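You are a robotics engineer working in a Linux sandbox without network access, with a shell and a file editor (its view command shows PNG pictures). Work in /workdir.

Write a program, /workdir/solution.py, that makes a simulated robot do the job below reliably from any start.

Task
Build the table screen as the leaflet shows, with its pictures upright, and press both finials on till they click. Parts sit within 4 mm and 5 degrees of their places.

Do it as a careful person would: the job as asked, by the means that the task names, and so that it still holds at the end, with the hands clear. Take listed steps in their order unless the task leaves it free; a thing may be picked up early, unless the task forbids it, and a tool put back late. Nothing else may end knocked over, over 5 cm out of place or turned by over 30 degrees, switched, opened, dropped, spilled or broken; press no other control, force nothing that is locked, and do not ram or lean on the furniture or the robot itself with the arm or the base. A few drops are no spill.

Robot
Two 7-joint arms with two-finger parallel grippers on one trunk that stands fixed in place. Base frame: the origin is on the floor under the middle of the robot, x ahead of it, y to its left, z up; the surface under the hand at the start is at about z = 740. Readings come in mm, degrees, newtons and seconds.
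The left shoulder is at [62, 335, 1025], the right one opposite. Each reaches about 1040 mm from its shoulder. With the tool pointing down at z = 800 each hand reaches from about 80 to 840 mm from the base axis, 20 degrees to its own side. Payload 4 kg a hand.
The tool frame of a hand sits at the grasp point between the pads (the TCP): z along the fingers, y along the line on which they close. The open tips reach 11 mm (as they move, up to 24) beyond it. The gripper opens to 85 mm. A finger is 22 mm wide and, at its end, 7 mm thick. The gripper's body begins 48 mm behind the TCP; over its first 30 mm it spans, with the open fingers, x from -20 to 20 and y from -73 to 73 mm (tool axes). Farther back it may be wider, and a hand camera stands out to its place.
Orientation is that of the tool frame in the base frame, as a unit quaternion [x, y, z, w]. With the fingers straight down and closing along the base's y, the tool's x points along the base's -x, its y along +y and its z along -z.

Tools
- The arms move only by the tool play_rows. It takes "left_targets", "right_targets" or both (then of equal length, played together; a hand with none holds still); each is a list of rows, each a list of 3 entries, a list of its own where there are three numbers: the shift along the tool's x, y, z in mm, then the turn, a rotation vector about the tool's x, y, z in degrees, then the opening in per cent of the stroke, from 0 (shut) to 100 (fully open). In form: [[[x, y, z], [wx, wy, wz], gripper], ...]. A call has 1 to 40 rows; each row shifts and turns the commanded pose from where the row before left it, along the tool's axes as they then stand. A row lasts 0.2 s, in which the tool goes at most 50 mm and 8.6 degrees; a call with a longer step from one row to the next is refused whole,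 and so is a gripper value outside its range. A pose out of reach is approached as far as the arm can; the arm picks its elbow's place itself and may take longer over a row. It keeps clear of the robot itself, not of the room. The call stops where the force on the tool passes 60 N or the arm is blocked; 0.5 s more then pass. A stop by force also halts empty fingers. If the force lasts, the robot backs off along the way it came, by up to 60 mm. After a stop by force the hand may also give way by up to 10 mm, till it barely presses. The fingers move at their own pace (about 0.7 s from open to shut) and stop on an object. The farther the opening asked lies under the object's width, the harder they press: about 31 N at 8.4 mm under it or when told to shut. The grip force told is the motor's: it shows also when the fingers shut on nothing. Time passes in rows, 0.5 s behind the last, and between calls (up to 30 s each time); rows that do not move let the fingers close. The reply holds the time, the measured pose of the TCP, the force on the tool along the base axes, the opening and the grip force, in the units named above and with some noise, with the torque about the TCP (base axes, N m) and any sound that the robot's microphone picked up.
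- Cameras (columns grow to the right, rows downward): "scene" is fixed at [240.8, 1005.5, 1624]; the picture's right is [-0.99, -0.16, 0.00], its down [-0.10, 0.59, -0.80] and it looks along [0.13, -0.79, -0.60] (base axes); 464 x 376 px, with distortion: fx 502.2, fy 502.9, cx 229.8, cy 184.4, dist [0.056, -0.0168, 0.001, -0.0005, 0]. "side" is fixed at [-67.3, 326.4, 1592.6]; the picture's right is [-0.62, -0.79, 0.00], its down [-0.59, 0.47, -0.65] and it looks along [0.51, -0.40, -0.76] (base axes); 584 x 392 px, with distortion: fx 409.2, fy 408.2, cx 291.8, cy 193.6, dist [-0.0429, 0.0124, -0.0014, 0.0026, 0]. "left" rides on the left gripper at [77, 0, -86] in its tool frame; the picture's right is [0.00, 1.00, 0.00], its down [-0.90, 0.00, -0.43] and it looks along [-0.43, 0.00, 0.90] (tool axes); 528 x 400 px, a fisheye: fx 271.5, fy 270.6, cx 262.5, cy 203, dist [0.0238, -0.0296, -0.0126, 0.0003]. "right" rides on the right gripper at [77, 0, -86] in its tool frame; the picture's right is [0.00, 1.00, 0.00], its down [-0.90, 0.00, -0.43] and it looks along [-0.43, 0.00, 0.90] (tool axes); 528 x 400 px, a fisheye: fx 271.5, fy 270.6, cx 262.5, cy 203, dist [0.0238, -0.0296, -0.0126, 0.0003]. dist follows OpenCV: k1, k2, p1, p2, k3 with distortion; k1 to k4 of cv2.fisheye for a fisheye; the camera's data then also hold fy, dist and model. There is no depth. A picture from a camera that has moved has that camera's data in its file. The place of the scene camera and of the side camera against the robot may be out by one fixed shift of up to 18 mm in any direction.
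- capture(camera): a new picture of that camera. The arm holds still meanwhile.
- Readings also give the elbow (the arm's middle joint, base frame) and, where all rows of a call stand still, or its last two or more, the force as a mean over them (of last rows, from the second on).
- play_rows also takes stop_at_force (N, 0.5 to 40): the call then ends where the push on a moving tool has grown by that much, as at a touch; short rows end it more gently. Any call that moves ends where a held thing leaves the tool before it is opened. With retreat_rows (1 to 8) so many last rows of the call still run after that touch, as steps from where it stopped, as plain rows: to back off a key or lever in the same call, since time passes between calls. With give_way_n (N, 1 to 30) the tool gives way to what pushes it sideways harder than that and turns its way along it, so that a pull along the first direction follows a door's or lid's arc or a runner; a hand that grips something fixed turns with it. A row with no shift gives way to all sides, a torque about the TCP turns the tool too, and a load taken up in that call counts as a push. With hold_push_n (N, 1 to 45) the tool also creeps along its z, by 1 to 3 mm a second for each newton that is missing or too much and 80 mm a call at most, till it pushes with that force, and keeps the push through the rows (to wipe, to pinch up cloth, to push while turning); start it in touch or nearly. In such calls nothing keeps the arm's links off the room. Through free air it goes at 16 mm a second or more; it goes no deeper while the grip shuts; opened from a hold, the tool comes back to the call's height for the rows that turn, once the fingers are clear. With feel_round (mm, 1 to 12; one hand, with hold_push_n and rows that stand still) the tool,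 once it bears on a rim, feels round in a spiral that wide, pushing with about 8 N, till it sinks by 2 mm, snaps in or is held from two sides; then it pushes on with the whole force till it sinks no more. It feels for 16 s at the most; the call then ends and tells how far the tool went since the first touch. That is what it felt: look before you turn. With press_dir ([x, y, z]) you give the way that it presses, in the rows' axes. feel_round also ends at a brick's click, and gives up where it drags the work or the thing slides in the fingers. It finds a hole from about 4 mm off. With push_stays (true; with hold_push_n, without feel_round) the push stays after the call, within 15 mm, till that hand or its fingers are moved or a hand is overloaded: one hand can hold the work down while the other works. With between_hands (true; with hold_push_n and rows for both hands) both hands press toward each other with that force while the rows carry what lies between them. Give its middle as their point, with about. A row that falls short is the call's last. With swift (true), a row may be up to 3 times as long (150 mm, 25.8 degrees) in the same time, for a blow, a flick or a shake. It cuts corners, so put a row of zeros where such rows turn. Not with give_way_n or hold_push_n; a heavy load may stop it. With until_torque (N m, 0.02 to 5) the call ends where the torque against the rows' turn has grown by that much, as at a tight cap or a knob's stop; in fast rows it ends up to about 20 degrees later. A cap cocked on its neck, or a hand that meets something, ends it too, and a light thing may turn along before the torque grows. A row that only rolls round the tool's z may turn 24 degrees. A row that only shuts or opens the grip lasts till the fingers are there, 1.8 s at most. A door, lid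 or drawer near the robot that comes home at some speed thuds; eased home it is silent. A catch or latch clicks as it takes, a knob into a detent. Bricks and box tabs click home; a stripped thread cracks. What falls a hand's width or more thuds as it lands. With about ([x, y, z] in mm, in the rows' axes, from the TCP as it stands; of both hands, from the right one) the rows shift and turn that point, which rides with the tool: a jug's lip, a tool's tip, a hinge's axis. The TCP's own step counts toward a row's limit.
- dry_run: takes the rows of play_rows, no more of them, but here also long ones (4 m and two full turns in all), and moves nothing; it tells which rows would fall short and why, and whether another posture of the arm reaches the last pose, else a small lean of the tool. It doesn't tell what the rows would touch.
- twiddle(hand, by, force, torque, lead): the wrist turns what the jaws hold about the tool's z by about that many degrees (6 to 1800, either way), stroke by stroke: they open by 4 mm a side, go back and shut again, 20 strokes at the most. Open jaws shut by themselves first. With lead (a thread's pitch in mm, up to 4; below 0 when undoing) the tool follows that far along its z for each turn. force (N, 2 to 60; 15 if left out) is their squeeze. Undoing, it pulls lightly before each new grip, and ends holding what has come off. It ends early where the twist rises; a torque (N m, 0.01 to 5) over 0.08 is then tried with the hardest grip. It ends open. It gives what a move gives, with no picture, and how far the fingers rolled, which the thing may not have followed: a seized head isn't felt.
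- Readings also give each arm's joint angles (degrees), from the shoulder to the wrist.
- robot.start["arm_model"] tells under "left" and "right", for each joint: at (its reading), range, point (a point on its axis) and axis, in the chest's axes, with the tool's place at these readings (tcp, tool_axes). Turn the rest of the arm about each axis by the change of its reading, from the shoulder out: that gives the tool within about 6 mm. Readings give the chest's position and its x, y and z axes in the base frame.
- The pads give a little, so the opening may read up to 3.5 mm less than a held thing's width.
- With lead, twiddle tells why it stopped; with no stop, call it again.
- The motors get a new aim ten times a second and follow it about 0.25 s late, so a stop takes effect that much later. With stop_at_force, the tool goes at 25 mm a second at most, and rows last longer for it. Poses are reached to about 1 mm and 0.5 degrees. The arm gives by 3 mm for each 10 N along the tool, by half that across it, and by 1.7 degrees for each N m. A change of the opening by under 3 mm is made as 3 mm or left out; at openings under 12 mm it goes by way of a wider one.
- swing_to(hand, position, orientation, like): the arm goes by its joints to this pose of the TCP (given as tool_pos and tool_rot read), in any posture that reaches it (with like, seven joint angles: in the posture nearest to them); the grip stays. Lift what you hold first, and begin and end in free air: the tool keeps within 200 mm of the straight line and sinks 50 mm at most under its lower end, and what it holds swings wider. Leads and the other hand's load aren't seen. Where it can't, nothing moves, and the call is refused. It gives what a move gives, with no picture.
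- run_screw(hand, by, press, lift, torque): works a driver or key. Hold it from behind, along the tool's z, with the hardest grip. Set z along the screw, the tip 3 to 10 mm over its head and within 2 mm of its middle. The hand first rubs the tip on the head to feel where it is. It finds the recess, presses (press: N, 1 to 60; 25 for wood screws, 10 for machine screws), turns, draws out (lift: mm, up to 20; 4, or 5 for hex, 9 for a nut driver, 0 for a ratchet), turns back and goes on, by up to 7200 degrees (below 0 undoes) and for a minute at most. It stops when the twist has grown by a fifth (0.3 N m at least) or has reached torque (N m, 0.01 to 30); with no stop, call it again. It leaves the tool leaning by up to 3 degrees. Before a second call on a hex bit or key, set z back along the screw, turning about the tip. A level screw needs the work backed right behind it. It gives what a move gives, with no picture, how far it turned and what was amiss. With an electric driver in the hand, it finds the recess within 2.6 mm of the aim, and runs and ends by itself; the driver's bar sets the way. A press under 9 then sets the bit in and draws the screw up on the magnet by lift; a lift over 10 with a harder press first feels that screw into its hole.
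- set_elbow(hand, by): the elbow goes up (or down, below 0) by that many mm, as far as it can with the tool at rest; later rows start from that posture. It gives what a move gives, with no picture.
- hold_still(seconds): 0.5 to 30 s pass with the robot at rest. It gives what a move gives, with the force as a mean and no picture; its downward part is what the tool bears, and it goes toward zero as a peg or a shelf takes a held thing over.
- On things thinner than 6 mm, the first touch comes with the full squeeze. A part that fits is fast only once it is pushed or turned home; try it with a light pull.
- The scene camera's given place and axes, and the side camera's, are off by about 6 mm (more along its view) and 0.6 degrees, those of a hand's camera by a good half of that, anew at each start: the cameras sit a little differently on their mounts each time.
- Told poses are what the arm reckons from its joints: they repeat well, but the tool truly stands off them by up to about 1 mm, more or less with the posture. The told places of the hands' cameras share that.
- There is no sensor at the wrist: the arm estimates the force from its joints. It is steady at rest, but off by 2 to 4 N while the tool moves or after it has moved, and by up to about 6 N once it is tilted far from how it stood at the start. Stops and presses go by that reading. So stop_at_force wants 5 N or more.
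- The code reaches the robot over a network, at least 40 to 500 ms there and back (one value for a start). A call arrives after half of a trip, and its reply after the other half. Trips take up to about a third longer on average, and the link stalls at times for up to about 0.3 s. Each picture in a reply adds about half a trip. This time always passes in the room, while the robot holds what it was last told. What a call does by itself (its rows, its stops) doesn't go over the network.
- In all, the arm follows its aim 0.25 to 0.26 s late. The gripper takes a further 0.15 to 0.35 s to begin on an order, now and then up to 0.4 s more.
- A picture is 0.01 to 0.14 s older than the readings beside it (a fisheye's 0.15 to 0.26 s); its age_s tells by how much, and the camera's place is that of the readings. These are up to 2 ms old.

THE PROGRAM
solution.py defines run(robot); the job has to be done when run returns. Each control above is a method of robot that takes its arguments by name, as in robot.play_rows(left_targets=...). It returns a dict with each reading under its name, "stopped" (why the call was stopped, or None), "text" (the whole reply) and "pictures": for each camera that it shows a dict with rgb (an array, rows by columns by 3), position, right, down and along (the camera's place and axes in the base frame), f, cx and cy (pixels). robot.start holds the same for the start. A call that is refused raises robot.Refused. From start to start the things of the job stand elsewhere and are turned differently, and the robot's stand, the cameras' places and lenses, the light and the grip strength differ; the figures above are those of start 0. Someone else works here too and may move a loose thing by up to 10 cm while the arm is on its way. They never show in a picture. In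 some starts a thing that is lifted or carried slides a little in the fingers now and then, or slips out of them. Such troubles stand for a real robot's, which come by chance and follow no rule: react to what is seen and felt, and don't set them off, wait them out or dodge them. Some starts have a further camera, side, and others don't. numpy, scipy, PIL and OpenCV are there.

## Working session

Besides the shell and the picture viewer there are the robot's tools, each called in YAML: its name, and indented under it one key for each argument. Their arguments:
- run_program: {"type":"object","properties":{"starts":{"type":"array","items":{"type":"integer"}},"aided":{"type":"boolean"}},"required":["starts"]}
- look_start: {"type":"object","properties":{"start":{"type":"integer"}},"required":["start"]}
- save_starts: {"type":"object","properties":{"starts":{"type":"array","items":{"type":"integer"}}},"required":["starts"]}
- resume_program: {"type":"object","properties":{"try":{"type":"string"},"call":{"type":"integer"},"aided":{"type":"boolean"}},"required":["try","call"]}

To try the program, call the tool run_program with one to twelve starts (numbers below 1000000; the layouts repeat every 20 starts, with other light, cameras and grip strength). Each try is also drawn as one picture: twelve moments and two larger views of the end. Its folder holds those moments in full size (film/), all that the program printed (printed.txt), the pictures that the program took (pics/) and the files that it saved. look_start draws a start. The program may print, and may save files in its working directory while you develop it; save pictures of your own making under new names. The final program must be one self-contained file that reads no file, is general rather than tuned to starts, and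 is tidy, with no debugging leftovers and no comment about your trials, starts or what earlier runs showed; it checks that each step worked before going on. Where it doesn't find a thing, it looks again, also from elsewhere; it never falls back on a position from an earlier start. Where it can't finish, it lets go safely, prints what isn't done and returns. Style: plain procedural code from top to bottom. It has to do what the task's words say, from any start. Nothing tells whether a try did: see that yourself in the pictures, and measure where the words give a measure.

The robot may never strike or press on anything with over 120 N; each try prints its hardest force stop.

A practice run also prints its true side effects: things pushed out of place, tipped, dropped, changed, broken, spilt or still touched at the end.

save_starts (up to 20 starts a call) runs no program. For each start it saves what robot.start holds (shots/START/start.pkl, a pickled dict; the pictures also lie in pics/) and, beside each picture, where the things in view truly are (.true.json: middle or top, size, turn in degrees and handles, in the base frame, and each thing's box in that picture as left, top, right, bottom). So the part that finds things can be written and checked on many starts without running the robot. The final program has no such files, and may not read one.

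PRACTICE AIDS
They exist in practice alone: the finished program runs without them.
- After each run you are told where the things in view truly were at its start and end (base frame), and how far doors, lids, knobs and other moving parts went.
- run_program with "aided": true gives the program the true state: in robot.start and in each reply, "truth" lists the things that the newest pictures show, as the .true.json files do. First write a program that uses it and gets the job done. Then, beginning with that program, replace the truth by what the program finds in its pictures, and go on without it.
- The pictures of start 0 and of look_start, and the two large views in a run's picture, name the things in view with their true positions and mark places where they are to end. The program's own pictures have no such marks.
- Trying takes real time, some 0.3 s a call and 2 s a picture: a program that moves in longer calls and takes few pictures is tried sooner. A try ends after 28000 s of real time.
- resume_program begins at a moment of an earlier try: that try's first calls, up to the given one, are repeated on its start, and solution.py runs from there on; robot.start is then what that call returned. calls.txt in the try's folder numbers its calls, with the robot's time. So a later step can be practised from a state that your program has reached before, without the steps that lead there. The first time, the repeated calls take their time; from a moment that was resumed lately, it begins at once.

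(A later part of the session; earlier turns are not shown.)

```bash
cd /workdir && ls && ls runs | tail -30 && wc -l src/*.py && cat src/a_shapes.py
```

```text
__pycache__
pics
runs
shots
solution.py
src
start0
tools
v
009_start13
009_start2
009_start4
009_start5
009_start6
009_start7
009_start8
009_start9
010_start14
010_start15
010_start16
010_start17
010_start18
010_start19
011_start2
011_start3
011_start8
011_start9
012_start0
012_start1
012_start10
012_start12
012_start13
012_start17
012_start19
012_start4
012_start5
012_start6
012_start7
012_start8
  278 src/a_shapes.py
  169 src/b_vision.py
  366 src/c_motion.py
  265 src/d_finding.py
  178 src/e_grasping.py
  373 src/f_building.py
 1629 total
"""Builds the table screen: base, braces, posts, narrow panel, middle rail, plum panel, top rail, finials.

Everything is found by fitting solid models to the hand cameras' pictures. One hand carries a part while
the other watches it from the side. Lengths are in mm, angles in degrees, poses are 4 x 4 matrices.
"""
from functools import lru_cache
from itertools import islice, product

import cv2
import numpy as np
from scipy.ndimage import distance_transform_edt
from scipy.spatial import ConvexHull
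from scipy.spatial.transform import Rotation

TABLE = 740.0
BOARD = 9.0
HANDS = ("left", "right")
OTHER = {"left": "right", "right": "left"}
SIDE = {"left": 1, "right": -1}
UP = np.array([0.0, 0.0, 1.0])


# ---------------------------------------------------------------- poses

def shift(x=0.0, y=0.0, z=0.0):
    pose = np.eye(4)
    pose[:3, 3] = x, y, z
    return pose


def nudge(step):
    """The pose of a shift (first three numbers) and a rotation vector (last three)."""
    pose = shift(*step[:3])
    pose[:3, :3] = cv2.Rodrigues(np.radians(np.asarray(step[3:], float)))[0]
    return pose


def turn(x=0.0, y=0.0, z=0.0):
    return nudge([0, 0, 0, x, y, z])


def inverse(pose):
    return np.linalg.inv(pose)


def carry(pose, points):
    return points @ pose[:3, :3].T + pose[:3, 3]


def frame(origin, along, towards):
    """The pose whose z runs along a direction and whose y points as nearly as it can towards another."""
    pose, z = shift(*origin), unit(np.asarray(along, float))
    x = unit(np.cross(towards, z))
    pose[:3, :3] = np.array([x, np.cross(z, x), z]).T
    return pose


def step_between(first, second):
    """Shift and rotation vector from one pose to another, in the first one's axes."""
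    change = inverse(first) @ second
    return np.r_[change[:3, 3], Rotation.from_matrix(change[:3, :3]).as_rotvec(degrees=True)]


def gap(first, second):
    """Distance and angle between two poses."""
    step = step_between(first, second)
    return np.linalg.norm(step[:3]), np.linalg.norm(step[3:])


def heading(vector):
    return np.degrees(np.arctan2(vector[1], vector[0]))


def unit(vectors):
    return vectors / (np.linalg.norm(vectors, axis=-1, keepdims=True) + 1e-12)


# ---------------------------------------------------------------- shapes

NOTHING, WOOD, PALE, BRASS, DARK, FELT, ENAMEL, PAPER, ROBOT = range(9)


def solid(corners, stuff):
    """A convex solid with its face planes and its edges."""
    corners = np.array(corners, float)
    hull = ConvexHull(corners)
    edges = set()
    for face, neighbours in enumerate(hull.neighbors):
        for across, neighbour in enumerate(neighbours):
            if hull.equations[face, :3] @ hull.equations[neighbour, :3] < 0.999:
                edges.add(tuple(sorted(np.delete(hull.simplices[face], across))))
    planes = np.unique(hull.equations.round(5), axis=0)
    return {"corners": corners, "planes": planes, "edges": sorted(edges), "stuff": stuff}


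def box(xs, ys, zs, stuff):
    return solid([(x, y, z) for x in xs for y in ys for z in zs], stuff)


def about(middle, half):
    return middle - half, middle + half


def slab(outline, half, stuff):
    return solid([(x, y, z) for x, z in outline for y in (-half, half)], stuff)


def lathed(profile, stuff, x=0.0, sides=16):
    angles = np.arange(sides) * 2 * np.pi / sides
    return solid([(x + r * np.cos(a), r * np.sin(a), z) for r, z in profile for a in angles], stuff)


def shape(solids, spacing=4.0):
    """A union of solids, with points along all their edges."""
    points, tangents = [], []
    for one in solids:
        for first, second in one["edges"]:
            start, run = one["corners"][first], one["corners"][second] - one["corners"][first]
            count = max(1, round(np.linalg.norm(run) / spacing))
            points += [start + run * (i + 0.5) / count for i in range(count)]
            tangents += [unit(run)] * count
    corners = np.vstack([one["corners"] for one in solids])
    middle = (corners.min(0) + corners.max(0)) / 2
    return {"solids": solids, "points": np.array(points), "tangents": np.array(tangents), "corners": corners,
            "middle": middle, "half": corners.max(0) - middle, "radius": np.linalg.norm(corners - middle, axis=1).max()}


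def mirrored(outline):
    return outline + [(-x, z) for x, z in outline]


def panel(height):
    return shape([box((-76, 76), (-3, 3), (0, height), BRASS),
                  box((-72, 72), (-3.05, 3.05), (3, height - 3), ENAMEL)])


def board(fittings):
    return shape([box((-120, 120), (-120, 120), (0, BOARD - 0.1), PALE),
                  box((-115, 115), (-115, 115), (1, BOARD), FELT)] + fittings, 10.0)


SIDES = (-1, 1)
SHAPES = {
    "base": shape(
        [box((-65, 65), (-15, 15), (8, 32.8), WOOD)]
        + [box(about(80 * s, 16), (-62, 62), (0, 33), WOOD) for s in SIDES]
        + [box(about(80 * s, 6.3), (-6.3, 6.3), (32, 33.05), DARK) for s in SIDES]
        + [box(about(80 * s, 3.25), about(28.5 * t, 8.3), (32, 33.05), DARK) for s in SIDES for t in SIDES]),
    "brace": shape([
        slab([(-18, 0), (26, 0), (27, 8), (25.5, 13), (12, 20.5), (-18, 20.5)], 5, WOOD),
        slab([(-18, 20), (12.3, 20), (12, 33), (9.5, 37.5), (-2, 44), (-18, 44)], 5, WOOD),
        slab([(-18, 43), (-2, 43), (-2, 57), (-5, 61), (-15, 63), (-18, 60.5)], 5, WOOD),
        box((-8, 8), (-3, 3), (-13.7, 1), PALE)], 3.0),
    "post": shape([
        box((-10, 3), (-10, 10), (0, 160), WOOD), box((2, 10), (-10, -3.5), (0, 160), WOOD),
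        box((2, 10), (3.5, 10), (0, 160), WOOD), box((-6, 6), (-6, 6), (-19.7, 0), PALE),
        lathed([(3, 159), (3, 181.5), (2.2, 182.5)], BRASS, -3, 12)]),
    "narrow panel": panel(40),
    "middle rail": shape([box((-68, 68), (-8, 8), (0.2, 13.8), WOOD), box((-76, 76), (-2.8, 2.8), (0.3, 13.7), PALE)]),
    "plum panel": panel(104),
    "top rail": shape(
        [box((-103, 103), (-11, 11), (0, 12), WOOD), slab(mirrored([(49, 11), (45, 21)]), 5, WOOD),
         slab(mirrored([(29.5, 20.5), (19, 30)]), 5, WOOD), slab(mirrored([(10, 29.5), (1, 36)]), 5, WOOD)]
        + [lathed([(4.2, -0.05), (4.2, 12.05)], DARK, 83 * s, 12) for s in SIDES]),
    "finial": shape([lathed([(9, 0), (9, 12)], BRASS),
                     lathed([(6.3, 12), (8.9, 16.5), (9, 19), (7.5, 22), (0.6, 29)], BRASS)], 2.0),
    "post board": board([box((-41, -5), (-108, 108), (5, 25), PALE), box((53, 86), (-70, 70), (5, 30), PALE)]),
    "panel board": board([box(about(x, 13.5), about(50 * s, 8), (5, 23), PALE) for x in (25, 95) for s in SIDES]),
    "leaflet": shape([slab([(-96.5, 0), (36, 265), (38, 264), (-94.5, 0)], 210, PAPER),
                      slab([(-90, 0), (20, 215), (96.5, 0)], 130, NOTHING)], 12.0),
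    "table": shape([box((200, 1150), (-800, 900), (-30, 0), PALE)], 2000.0),
    "wall": shape([box((-300, 1150), (-30, 0), (0, 900), NOTHING)], 2000.0),
    "upper arm": shape([lathed([(60, 0), (80, 330), (80, 440), (45, 480)], ROBOT, sides=8)], 40.0),
    "forearm": shape([lathed([(60, 0), (52, 330)], ROBOT, sides=8)], 25.0),
    "mast": shape([box((-70, 0), (-35, 35), (0, 900), ROBOT)], 40.0),
    "unseen things": shape([box((250, 900), (-700, 700), (0, 240), NOTHING)], 2000.0),
}

# Where the parts belong on the base, in the order of the leaflet, and where they wait on the boards.
SEATS = ([("brace", shift(80 * s, 28.5 * t, 33) @ turn(z=90 * t)) for s in SIDES for t in SIDES]
         + [("post", shift(80 * s, 0, 33) @ turn(z=90 + 90 * s)) for s in SIDES]
         + [("narrow panel", shift(z=33)), ("middle rail", shift(z=73)), ("plum panel", shift(z=87)),
            ("top rail", shift(z=193))] + [("finial", shift(83 * s, 0, 205)) for s in SIDES])
RACKS = {"post board": [("brace", shift(-23.3, y, 25)) for y in (93, 31, -31, -93)]
         + [("post", shift(69.5, y, 30) @ turn(z=180)) for y in (50, -50)],
         "panel board": [("narrow panel", shift(25, 0, 9) @ turn(z=90)), ("plum panel", shift(95, 0, 9) @ turn(z=90))]}

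# How each kind of thing may lie about, and the turns that leave it looking the same.
RESTS = {"brace": [turn(x=90), turn(x=-90)], "post": [turn(y=90) @ turn(z=a) for a in (0, 90, 180, 270)],
         "narrow panel": [turn(x=90)], "plum panel": [turn(x=90)], "middle rail": [turn(), turn(x=90)],
         "top rail": [turn(), turn(x=97)], "finial": [turn(y=90), turn()]}
HALF_TURNS = [turn(), turn(z=180)]
ALIKE = {"base": HALF_TURNS, "narrow panel": HALF_TURNS, "plum panel": HALF_TURNS, "top rail": HALF_TURNS,
         "middle rail": HALF_TURNS + [shift(z=14) @ turn(x=180), shift(z=14) @ turn(y=180)],
         "finial": [turn(z=a) for a in range(0, 360, 15)]}


def tip_reach(width):
    """How far the fingertips stand beyond the TCP at this opening."""
    return np.sqrt(57.15 ** 2 - (width / 2 - 5) ** 2) - 32.6


@lru_cache(maxsize=None)
def hand_shape(width):
    """The gripper at this opening, with its camera and the wrist, in the tool frame. The pads come first."""
    half, tip = width / 2, tip_reach(width)
    pads = [box((-11, 11), (s * half, s * (half + 6.5)), (tip - 37.5, tip), ROBOT) for s in SIDES]
    backs = [box((-8, 8), (s * (half + 6), s * (half + 13.5)), (tip - 42, tip - 6), ROBOT) for s in SIDES]
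    links = [solid([(x * t, y * s, z) for t in SIDES for x, y, z in
                    [(14, half + 0.5, tip - 39), (14, half + 14, tip - 38), (15, half + 32, tip - 46),
                     (19, half + 33, tip - 58), (15, 67, tip - 88), (15, 62, -97), (20, 6, -83)]], ROBOT)
             for s in SIDES]
    body = [box((-20, 20), (-36, 36), (-103, -48), ROBOT), box((-55, -30), (-12, 12), (-123, -83), ROBOT),
            lathed([(38, -101), (38, -200), (48, -290), (48, -355)], ROBOT, sides=12),
            box((30, 80), (-47, 47), (-176, -138), ROBOT)]
    camera = slab([(89, -83), (99, -107), (76, -118), (36, -127), (36, -116), (65, -94)], 14, ROBOT)
    return shape(pads + backs + links + body + [camera], 6.0)


@lru_cache(maxsize=None)
def fingertip_shape(width):
    half, tip = width / 2, tip_reach(width)
    rounded = mirrored([(11, tip - 37), (11, tip - 5), (10.3, tip - 2.5), (8.5, tip - 0.7), (6, tip)])
    return shape([solid([(x, s * y, z) for y in (half, half + 6.5) for x, z in rounded], ROBOT) for s in SIDES], 1.5)


def thing(kind, pose):
    return {"kind": kind, "shape": SHAPES[kind], "pose": pose}


def middle_of(item):
    return carry(item["pose"], item["shape"]["middle"])


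def among(item, items):
    return any(item is one for one in items)


def likest(item, pose):
    """Of the poses in which the item would look as it does, the one nearest to the given pose."""
    return min((item["pose"] @ same for same in ALIKE.get(item["kind"], [turn()])), key=lambda one: gap(one, pose)[1])


def distance_to(item, points, limit=60.0):
    """The least distance of some points from an item, up to a limit; below zero inside, too small if anything."""
    form = item["shape"]
    local = (np.atleast_2d(points) - item["pose"][:3, 3]) @ item["pose"][:3, :3]
    outside = np.max([abs(local[:, i] - form["middle"][i]) - form["half"][i] for i in range(3)], axis=0)
    near = np.flatnonzero(outside < limit)
    for one in form["solids"] if len(near) else []:
        heights = (one["planes"][:, :3] @ local[near].T + one["planes"][:, 3:]).max(0)
        limit = min(limit, np.maximum(heights, outside[near]).min())
    return limit


def distance_between(first, second, limit=60.0):
    for one, other in ((first, second), (second, first)):
        limit = distance_to(one, carry(other["pose"], other["shape"]["points"]), limit)
    return limit


def cast(origin, rays, items):
    """For each ray: the distance to the first item hit, its stuff there and its number in the list."""
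    distance = np.full(len(rays), 1e9)
    stuff, owner = np.full(len(rays), NOTHING), np.full(len(rays), -1)
    for number, item in enumerate(items):
        start, ways = carry(inverse(item["pose"]), origin), rays @ item["pose"][:3, :3]
        towards = item["shape"]["middle"] - start
        near = np.flatnonzero(towards @ towards - (ways @ towards) ** 2 < item["shape"]["radius"] ** 2)
        for one in item["shape"]["solids"] if len(near) else []:
            slope = one["planes"][:, :3] @ ways[near].T + 1e-12
            crossing = -(one["planes"][:, :3] @ start + one["planes"][:, 3])[:, None] / slope
            enter = np.where(slope < 0, crossing, -1e9).max(0)
            leave = np.where(slope > 0, crossing, 1e9).min(0)
            hit = (enter < leave) & (enter > 25) & (enter < distance[near])
            distance[near[hit]], stuff[near[hit]], owner[near[hit]] = enter[hit], one["stuff"], number
    return distance, stuff, owner
```

```bash
cd /workdir && cat src/f_building.py
```

```text
# ---------------------------------------------------------------- putting parts in

# The heights over its seat at which each part is lined up, and the height at which it meets its counterpart.
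LIFTS = {"brace": (40, 19), "post": (105, 69, 25), "narrow panel": (197, 166), "middle rail": (157, 126),
         "plum panel": (143, 112), "top rail": (50, 28), "finial": (35, 15)}
SLIDES_DOWN = {"narrow panel": 50, "middle rail": 35}
IN_THE_FINGERS = np.array([3, 0.6, 3, 1, 5, 1.0])


def lowest_lift(kind, pose, width, others):
    """How near to its seat the hand can bring a part without touching anything, or None if not near enough."""
    def free(lift):
        return all(clearance(hand_at(shift(z=lift) @ pose, opening), others) > (4 if kind in SLIDES_DOWN else 1.5)
                   for opening in (width + 12, width))

    lowest = SLIDES_DOWN.get(kind, 0)
    if not all(free(lowest + more) for more in (0, 10, 20)):
        return None
    for step in (8, 2):
        while lowest >= step and free(lowest - step):
            lowest -= step
    return lowest


def way_to_seat(hand, item, seat, grasp):
    """Of the seat's like poses, the one in which this hand best puts the part in; the drop that is left
    and how awkward it all is. None if the hand cannot do it."""
    kind, others, base, ways = item["kind"], things_about(item), the_base()["pose"], []
    seats = [] if grasp["rough"] else [seat @ same for same in ALIKE.get(kind, [turn()])]
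    for way in sorted(seats, key=lambda one: (base @ one @ grasp["pose"])[:3, 2] @ [-0.5, SIDE[hand], 0]):
        pose = base @ way @ grasp["pose"]
        if len(ways) == 3 or pose[2, 2] > 0.3 or clearance(hand_at(way_in(pose)[-1], grasp["width"] + 12), others) < 3:
            continue
        drop = lowest_lift(kind, pose, grasp["width"], others)
        if drop is not None:
            effort = strain(hand, [shift(z=LIFTS[kind][0]) @ pose, *way_in(shift(z=drop) @ pose)[::4]], others)
            ways += [(way, drop, effort + drop / 4)] if effort < np.inf else []
    return min(ways, key=lambda way: way[2], default=None)


def takeovers(giver, item, seat, hold):
    """The grasps in which the other hand could take a part from this hold and then seat it."""
    def apart(first, second):
        return distance_between(first, second, 3) > 2.5

    giving = hand_at(hold["pose"], hold["width"] + 12)
    for grasp in [] if hold["rough"] else grasps(item["kind"]):
        taking = hand_at(grasp["pose"], grasp["width"] + 12)
        if (not grasp["rough"] and apart(hand_at(hold["pose"], hold["width"]), hand_at(grasp["pose"], grasp["width"]))
                and all(apart(giving, dict(taking, pose=pose)) for pose in way_in(grasp["pose"]))
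                and all(apart(taking, dict(giving, pose=pose)) for pose in way_in(hold["pose"])[1:])
                and way_to_seat(OTHER[giver], item, seat, grasp)):
            yield grasp


def ways_to_take(item):
    hands = HANDS if middle_of(item)[1] > 0 else HANDS[::-1]
    return [(grasp["cost"] + extra, hand, grasp) for extra, hand in zip((0, 4), hands) for grasp in grasps(item["kind"])]


def direct_grasp(item, seat):
    """The best (hand, grasp, opening) for taking a part and seating it without a change of hold, or None."""
    best, least = None, np.inf
    for cost, hand, grasp in ways_to_take(item):
        room = cost < least and not grasp["rough"] and room_to_take(hand, item, grasp)
        way = room and cost + room[1] < least and way_to_seat(hand, item, seat, grasp)
        if way and cost + room[1] + way[2] < least:
            best, least = (hand, grasp, room[0]), cost + room[1] + way[2]
    return best


def choose_grasp(item, seat):
    """A direct grasp; else one from which the other hand can take over; else any that is good for moving the part."""
    choice = direct_grasp(item, seat)
    if choice:
        return choice
    rooms = [(cost, hand, grasp, room_to_take(hand, item, grasp)) for cost, hand, grasp in ways_to_take(item)]
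    choices = [(hand, grasp, room[0]) for cost, hand, grasp, room in sorted(
        (one for one in rooms if one[3]), key=lambda one: one[0] + 3 * one[3][1])]
    upright = [choice for choice in choices if grasp_pose(item, choice[1])[2, 2] < -0.98]
    choice = next((choice for choice in choices[:8] if next(takeovers(choice[0], item, seat, choice[1]), None)), None)
    if not choice and not upright:
        raise Trouble(f"there is no way to take the {item['kind']}")
    return choice or upright[0]


def watching_poses(hand, point, across):
    """Poses from which this hand's camera sees a point, best from along a level line through it."""
    poses = []
    for swerve in range(0, 360, 20):
        for elevation, cost in ((28, 0), (42, 1), (14, 1.5), (55, 3)):
            towards_eye = carry(turn(z=heading(across) + swerve) @ turn(y=-elevation), X)
            for distance in (200, 250, 310):
                for roll in (0, 90, -90, 180):
                    camera = frame(point + distance * towards_eye, -towards_eye, UP) @ turn(z=roll) @ turn(x=-6)
                    pose = camera @ arms[hand]["fingers"]
                    away = np.linalg.norm(wrist_at(pose) - arms[hand]["points"][1] - [250, 0, 0])
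                    poses.append((cost + 5 * np.sin(np.radians(swerve)) ** 2 + distance / 40 + abs(roll) / 180
                                  + max(0, away - 250) / 60, pose))
    return [pose for _, pose in sorted(poses, key=lambda pair: pair[0])]


def watch(robot, hand, item, point, coming):
    """Brings the free hand to where it sees the held part meet its counterpart, clear of the poses to come."""
    holder, others = OTHER[hand], obstacles(hand)
    others += [hand_at(pose, arms[holder]["width"] + 12) for pose in coming]
    points = carry(item["pose"], item["shape"]["points"][::3])
    points = points[np.argsort(np.linalg.norm(points - point, axis=1))[:len(points) * 2 // 3]]
    points = np.vstack([points, points - [0, 0, 30]])
    blockers = [one for one in things_about(item) if one["kind"] != "base"] + [hand_at(where(holder), arms[holder]["width"])]
    if arms[hand]["opening"] < 85:
        set_opening(robot, hand, 85.0)
    for most_hidden, most_strain in ((0.25, 3), (0.25, 9), (0.5, 9)):
        tried = 0
        for pose in watching_poses(hand, point, where(holder)[:3, 1]):
            if tried == 6 or SIDE[hand] * (wrist_at(pose) - wrist_at(where(holder)))[1] < 40:
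                continue
            eye = (pose @ inverse(arms[hand]["fingers"]))[:3, 3]
            hidden = cast(eye, unit(points - eye), blockers)[0] < np.linalg.norm(points - eye, axis=1) - 12
            if hidden.mean() < most_hidden and clearance_along(hand, [pose], others) > 20 and strain(
                    hand, [pose], others) < most_strain:
                if travel(robot, hand, pose):
                    return
                tried += 1
        park(robot, hand)
    raise Trouble(f"the {hand} hand finds no place to watch from")


def measure(robot, hand, item, spread, guesses):
    """Finds the base and one part in both hands' pictures, as this hand's camera sees the world."""
    views = look(robot, hand, OTHER[hand])
    frame_parts = [the_base()] + [part for part in seated() if part is not item]
    others = scene + [view["gripper"] for view in views]
    supposed = item["pose"]
    for search_first in (False, True):
        if search_first and not find_base(views, around(the_base(), 260)):
            break
        before, best = [member["pose"] for member in views + frame_parts], None
        for guess in guesses:
            for member, pose in zip(views + frame_parts, before):
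                member["pose"] = pose
            item["pose"] = where(hand) @ guess @ inverse(where(hand)) @ supposed
            shares = fit(views, [item] + frame_parts, others, [
                ([item], where(hand) @ shift(z=14) if arms[hand]["held"] else looseness(item)[0], spread),
                (frame_parts, the_base()["pose"], [2, 2, 0.4, 0.05, 0.05, 1]),
                (views[1:], None, [0.8, 0.8, 0.8, 0.08, 0.08, 0.08])], ((8, 5, 3), (3, 2, 2)))
            result = shares[0], max(shares[1], np.mean(shares[1:])), item["pose"], the_base()["pose"]
            if best is None or result[0] > best[0] + 0.03:
                best = result
            if best[0] > SURE_MATCH or result[1] < 0.3:
                break
        for member, pose in zip(views + frame_parts, before):
            member["pose"] = pose
        if best[1] > 0.3:
            item["pose"] = best[2]
            move_base(best[3])
            return best[0]
    item["pose"] = supposed
    raise Trouble("the base is not where it was")


def move_base(pose):
    the_base()["pose"] = shift(*pose[:3, 3]) @ turn(z=heading(pose[:3, 0]))
    for part in seated():
        part["pose"] = the_base()["pose"] @ part["seat"]


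def misfit(item, pose):
    """How far the part's foot is from that of a pose, across and upward, and by what angle it is turned."""
    offset = item["pose"][:3, 3] - pose[:3, 3]
    angle = np.degrees(np.arccos(min(1.0, item["pose"][2, 2]))) if item["kind"] == "finial" else gap(item["pose"], pose)[1]
    return np.linalg.norm(offset[:2]), offset[2], angle


def tool_over(hand, seat, lift):
    return shift(z=lift) @ the_base()["pose"] @ seat @ inverse(arms[hand]["grip"])


def measure_in_hand(robot, hand, item):
    """Learns how the part truly sits in the fingers. Tells whether that is much as it was supposed to."""
    arm, supposed = arms[hand], arms[hand]["grip"]
    slides = [shift(z=down) @ turn(y=angle) for down in (0, 8, 16) for angle in (0, 10, -10, 22, -22)]
    if item["kind"] == "finial":
        slides.insert(1, supposed @ end_for_end(item) @ inverse(supposed))
    if measure(robot, hand, item, IN_THE_FINGERS, slides) < 0.3:
        item["pose"] = where(hand) @ supposed
        raise Trouble(f"the {item['kind']} cannot be made out in the hand")
    arm["grip"] = inverse(where(hand)) @ item["pose"]
    distance, angle = gap(inverse(supposed), inverse(arm["grip"]))
    return distance < 7 and angle < 7


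def line_up(robot, hand, item, seat, lift):
    """Holds the part over its seat and corrects the hand till the pictures show it there."""
    for _ in range(4):
        if not measure_in_hand(robot, hand, item):
            raise Trouble(f"the {item['kind']} has slid in the fingers")
        across, _, angle = misfit(item, shift(z=lift) @ the_base()["pose"] @ seat)
        if across > 20:
            raise Trouble("the base has been moved")
        go(robot, hand, tool_over(hand, seat, lift), 4, stop_at_force=10)
        if across < 2.5 and angle < (5 if item["kind"] == "finial" else 2):
            return
    raise Trouble(f"the {item['kind']} does not line up")


def height_left(item, seat):
    return item["pose"][2, 3] - (the_base()["pose"] @ seat)[2, 3]


def lower(robot, hand, item, seat, drop):
    """Lowers the part into its seat, lining it up on the way. Tells whether it went down without catching."""
    lifts = LIFTS[item["kind"]]
    for lift, following in zip(lifts, (*lifts[1:], drop or -1.5)):
        line_up(robot, hand, item, seat, lift)
        move(robot, hand, tool_over(hand, seat, following), 3 if following == lifts[-1] else 2, stop_at_force=8)
        if height_left(item, seat) > max(following, 0) + (7 if item["kind"] == "finial" and following < 0 else 2):
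            return False
    return True


def press_till_click(robot, hand, item, seat):
    for _ in range(3):
        if not any("snap" in sound or "click" in sound for sound in sounds):
            move(robot, hand, tool_over(hand, seat, -7), 0.7, stop_at_force=35)
        if any("snap" in sound or "click" in sound for sound in sounds):
            return
        measure_in_hand(robot, hand, item)
        if height_left(item, seat) < 1:
            return
    raise Trouble("the finial does not click")


def sits_in(item, seat):
    across, up, angle = misfit(dict(item, pose=likest(item, the_base()["pose"] @ seat)), the_base()["pose"] @ seat)
    return across < 3 and -6 < up < 2.5 and angle < 4


def seat_part(robot, hand, item, seat, drop):
    """Takes the held part to its seat, puts it in, lets go and looks whether it sits."""
    kind = item["kind"]
    coming = way_in(tool_over(hand, seat, drop))[::4]
    reach(robot, hand, tool_over(hand, seat, LIFTS[kind][0]), coming)
    meeting = shift(z=LIFTS[kind][-1] + (50 if kind == "post" else 5)) @ the_base()["pose"] @ seat
    watch(robot, OTHER[hand], item, meeting[:3, 3], coming)
    sounds.clear()
    try:
        if not lower(robot, hand, item, seat, drop):
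            raise Trouble(f"the {kind} catches on its way in")
        if kind == "finial":
            press_till_click(robot, hand, item, seat)
    except Trouble:
        if arms[hand]["held"] and height_left(item, seat) < LIFTS[kind][0]:
            move(robot, hand, shift(z=LIFTS[kind][0] - height_left(item, seat)) @ aimed(hand), 5, stop_at_force=15)
        raise
    let_go(robot, hand)
    item["pose"] = the_base()["pose"] @ seat
    if kind != "finial":
        share = measure(robot, hand, item, np.array([1.5, 1.5, 3, 1.5, 1.5, 1.5]), [shift(z=-up) for up in (0, 8, 16, 24)])
        if share < 0.25 or not sits_in(item, seat):
            raise Trouble(f"the {kind} does not sit in its place")
    item["seat"], item["pose"] = seat, the_base()["pose"] @ seat


def meeting_poses(giver, item, grasp):
    """Poses of a held part at which both hands can hold it, leaning in from their own sides."""
    taker, hold, others = OTHER[giver], inverse(arms[giver]["grip"]), things_about(item)
    own, new = hold[:3, 2], grasp["pose"][:3, 2]
    between = frame((hold[:3, 3] + grasp["pose"][:3, 3]) / 2, own + new, own - new)
    for z, y, x, yaw, lean in product((860, 950, 1060), (0, 130, -130, 250, -250), (520, 440, 600), (0, 30, -30), (0, 25)):
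        pose = shift(x, y, z) @ turn(z=yaw) @ turn(y=-lean) @ frame((0, 0, 0), -Z, Y if giver == "right" else -Y) @ inverse(between)
        giving, taking = (way_in(pose @ one)[::4] for one in (hold, grasp["pose"]))
        if clearance(dict(item, pose=pose), others) < 30 or min(clearance(hand_at(one, 50), others) for one in giving + taking) < 30:
            continue
        joints = next(postures(giver, giving, others), None)
        if joints is not None and strain(giver, giving, others) + strain(taker, taking, others + limbs(giver, joints)) < 5:
            yield pose


def hand_over(robot, giver, item, seat):
    """Passes the part to the other hand in a grasp that is good for seating it. Tells whether there was one."""
    taker = OTHER[giver]
    for grasp in islice(takeovers(giver, item, seat, present_grasp(giver)), 6):
        pose = next(meeting_poses(giver, item, grasp), None)
        if pose is None:
            continue
        giving = way_in(pose @ inverse(arms[giver]["grip"]))[::4]
        reach(robot, giver, giving[0], giving[1:])
        set_opening(robot, taker, grasp["width"] + 12)
        taking = item["pose"] @ grasp["pose"]
        if not travel(robot, taker, taking @ shift(z=-1.6 * STAND_OFF), [taking]):
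            park(robot, taker)
            if not travel(robot, taker, taking @ shift(z=-1.6 * STAND_OFF), [taking]):
                raise Trouble(f"the {taker} hand cannot get at the {item['kind']}")
        for back in (STAND_OFF, STAND_OFF - 20):
            go(robot, taker, item["pose"] @ grasp["pose"] @ shift(z=-back), 10, stop_at_force=10)
            views = look(robot, taker, giver)
            if fit(views, [item], scene + [view["gripper"] for view in views], [
                    ([item], where(giver) @ shift(z=14), IN_THE_FINGERS * [1, 2, 1, 3, 1, 3]),
                    (views[1:], None, [0.8, 0.8, 0.8, 0.08, 0.08, 0.08])])[0] < 0.3:
                raise Trouble(f"the {item['kind']} cannot be made out in the hand")
            arms[giver]["grip"] = inverse(where(giver)) @ item["pose"]
        close_on(robot, taker, item, grasp, item["pose"] @ grasp["pose"])
        let_go(robot, giver)
        go(robot, giver, aimed(giver) @ shift(z=-50), 15)
        return True
    return False


def fit_part(robot, kind, seat):
    """Gets a part of this kind into a hand that can seat it, and seats it."""
    for _ in range(5):
        if holder():
            hand = holder()
            item, grasp = arms[hand]["held"], present_grasp(hand)
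        else:
            loose = [item for item in of_kind(kind) if "seat" not in item]
            if not loose:
                raise Trouble(f"no {kind} is to be seen")
            for item in loose:
                if kind != "finial" and sits_in(item, seat):
                    item["seat"] = inverse(the_base()["pose"]) @ likest(item, the_base()["pose"] @ seat)
                    return
            in_the_way = [item for item in loose if clearance(item, [the_base()] + seated()) < 10]
            item = next((item for item in in_the_way or loose if direct_grasp(item, seat)), (in_the_way or loose)[0])
            hand, grasp = pick_up(robot, item, lambda: choose_grasp(item, seat))
        way = way_to_seat(hand, item, seat, grasp)
        if way:
            seat_part(robot, hand, item, *way[:2])
            return
        if grasp["rough"] or not hand_over(robot, hand, item, seat):
            lay_down(robot, hand, lambda: direct_grasp(item, seat))
    raise Trouble(f"no hand can bring the {kind} to its seat")


def build(robot):
    """Works through the leaflet; after a mishap it looks afresh and goes on from what it sees."""
    mishaps = 0
    while len(seated()) < len(SEATS) and mishaps < 8:
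        kind, seat = SEATS[len(seated())]
        try:
            if not of_kind("base") or (mishaps and (holder() is None or mishaps % 3 == 0)):
                survey(robot, (0, 0, 25, -25)[mishaps % 4])
            fit_part(robot, kind, seat)
            mishaps = 0
        except (Trouble, robot.Refused) as trouble:
            print(f"Trying again: {trouble}")
            mishaps += 1


def finish(robot):
    """Leaves both hands empty and clear of the work."""
    for hand in HANDS:
        try:
            if arms[hand]["held"]:
                lay_down(robot, hand, lambda: True)
            park(robot, hand)
        except (Trouble, robot.Refused) as trouble:
            print(f"While clearing away: {trouble}")


def run(robot):
    set_up_arms(robot.start)
    views = [make_view(robot.start["pictures"][hand], hand, where(hand), arms[hand]["width"]) for hand in HANDS]
    for view in views:
        learn_table_looks(view)
    scene[:] = [thing("table", shift(z=TABLE)), thing("mast", shift(z=TABLE)), find_wall(views[1])]
    build(robot)
    finish(robot)
    missing = [kind for kind, _ in SEATS[len(seated()):]]
    print(f"Not done: {', '.join(missing)}" if missing else "The screen is built.")
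```

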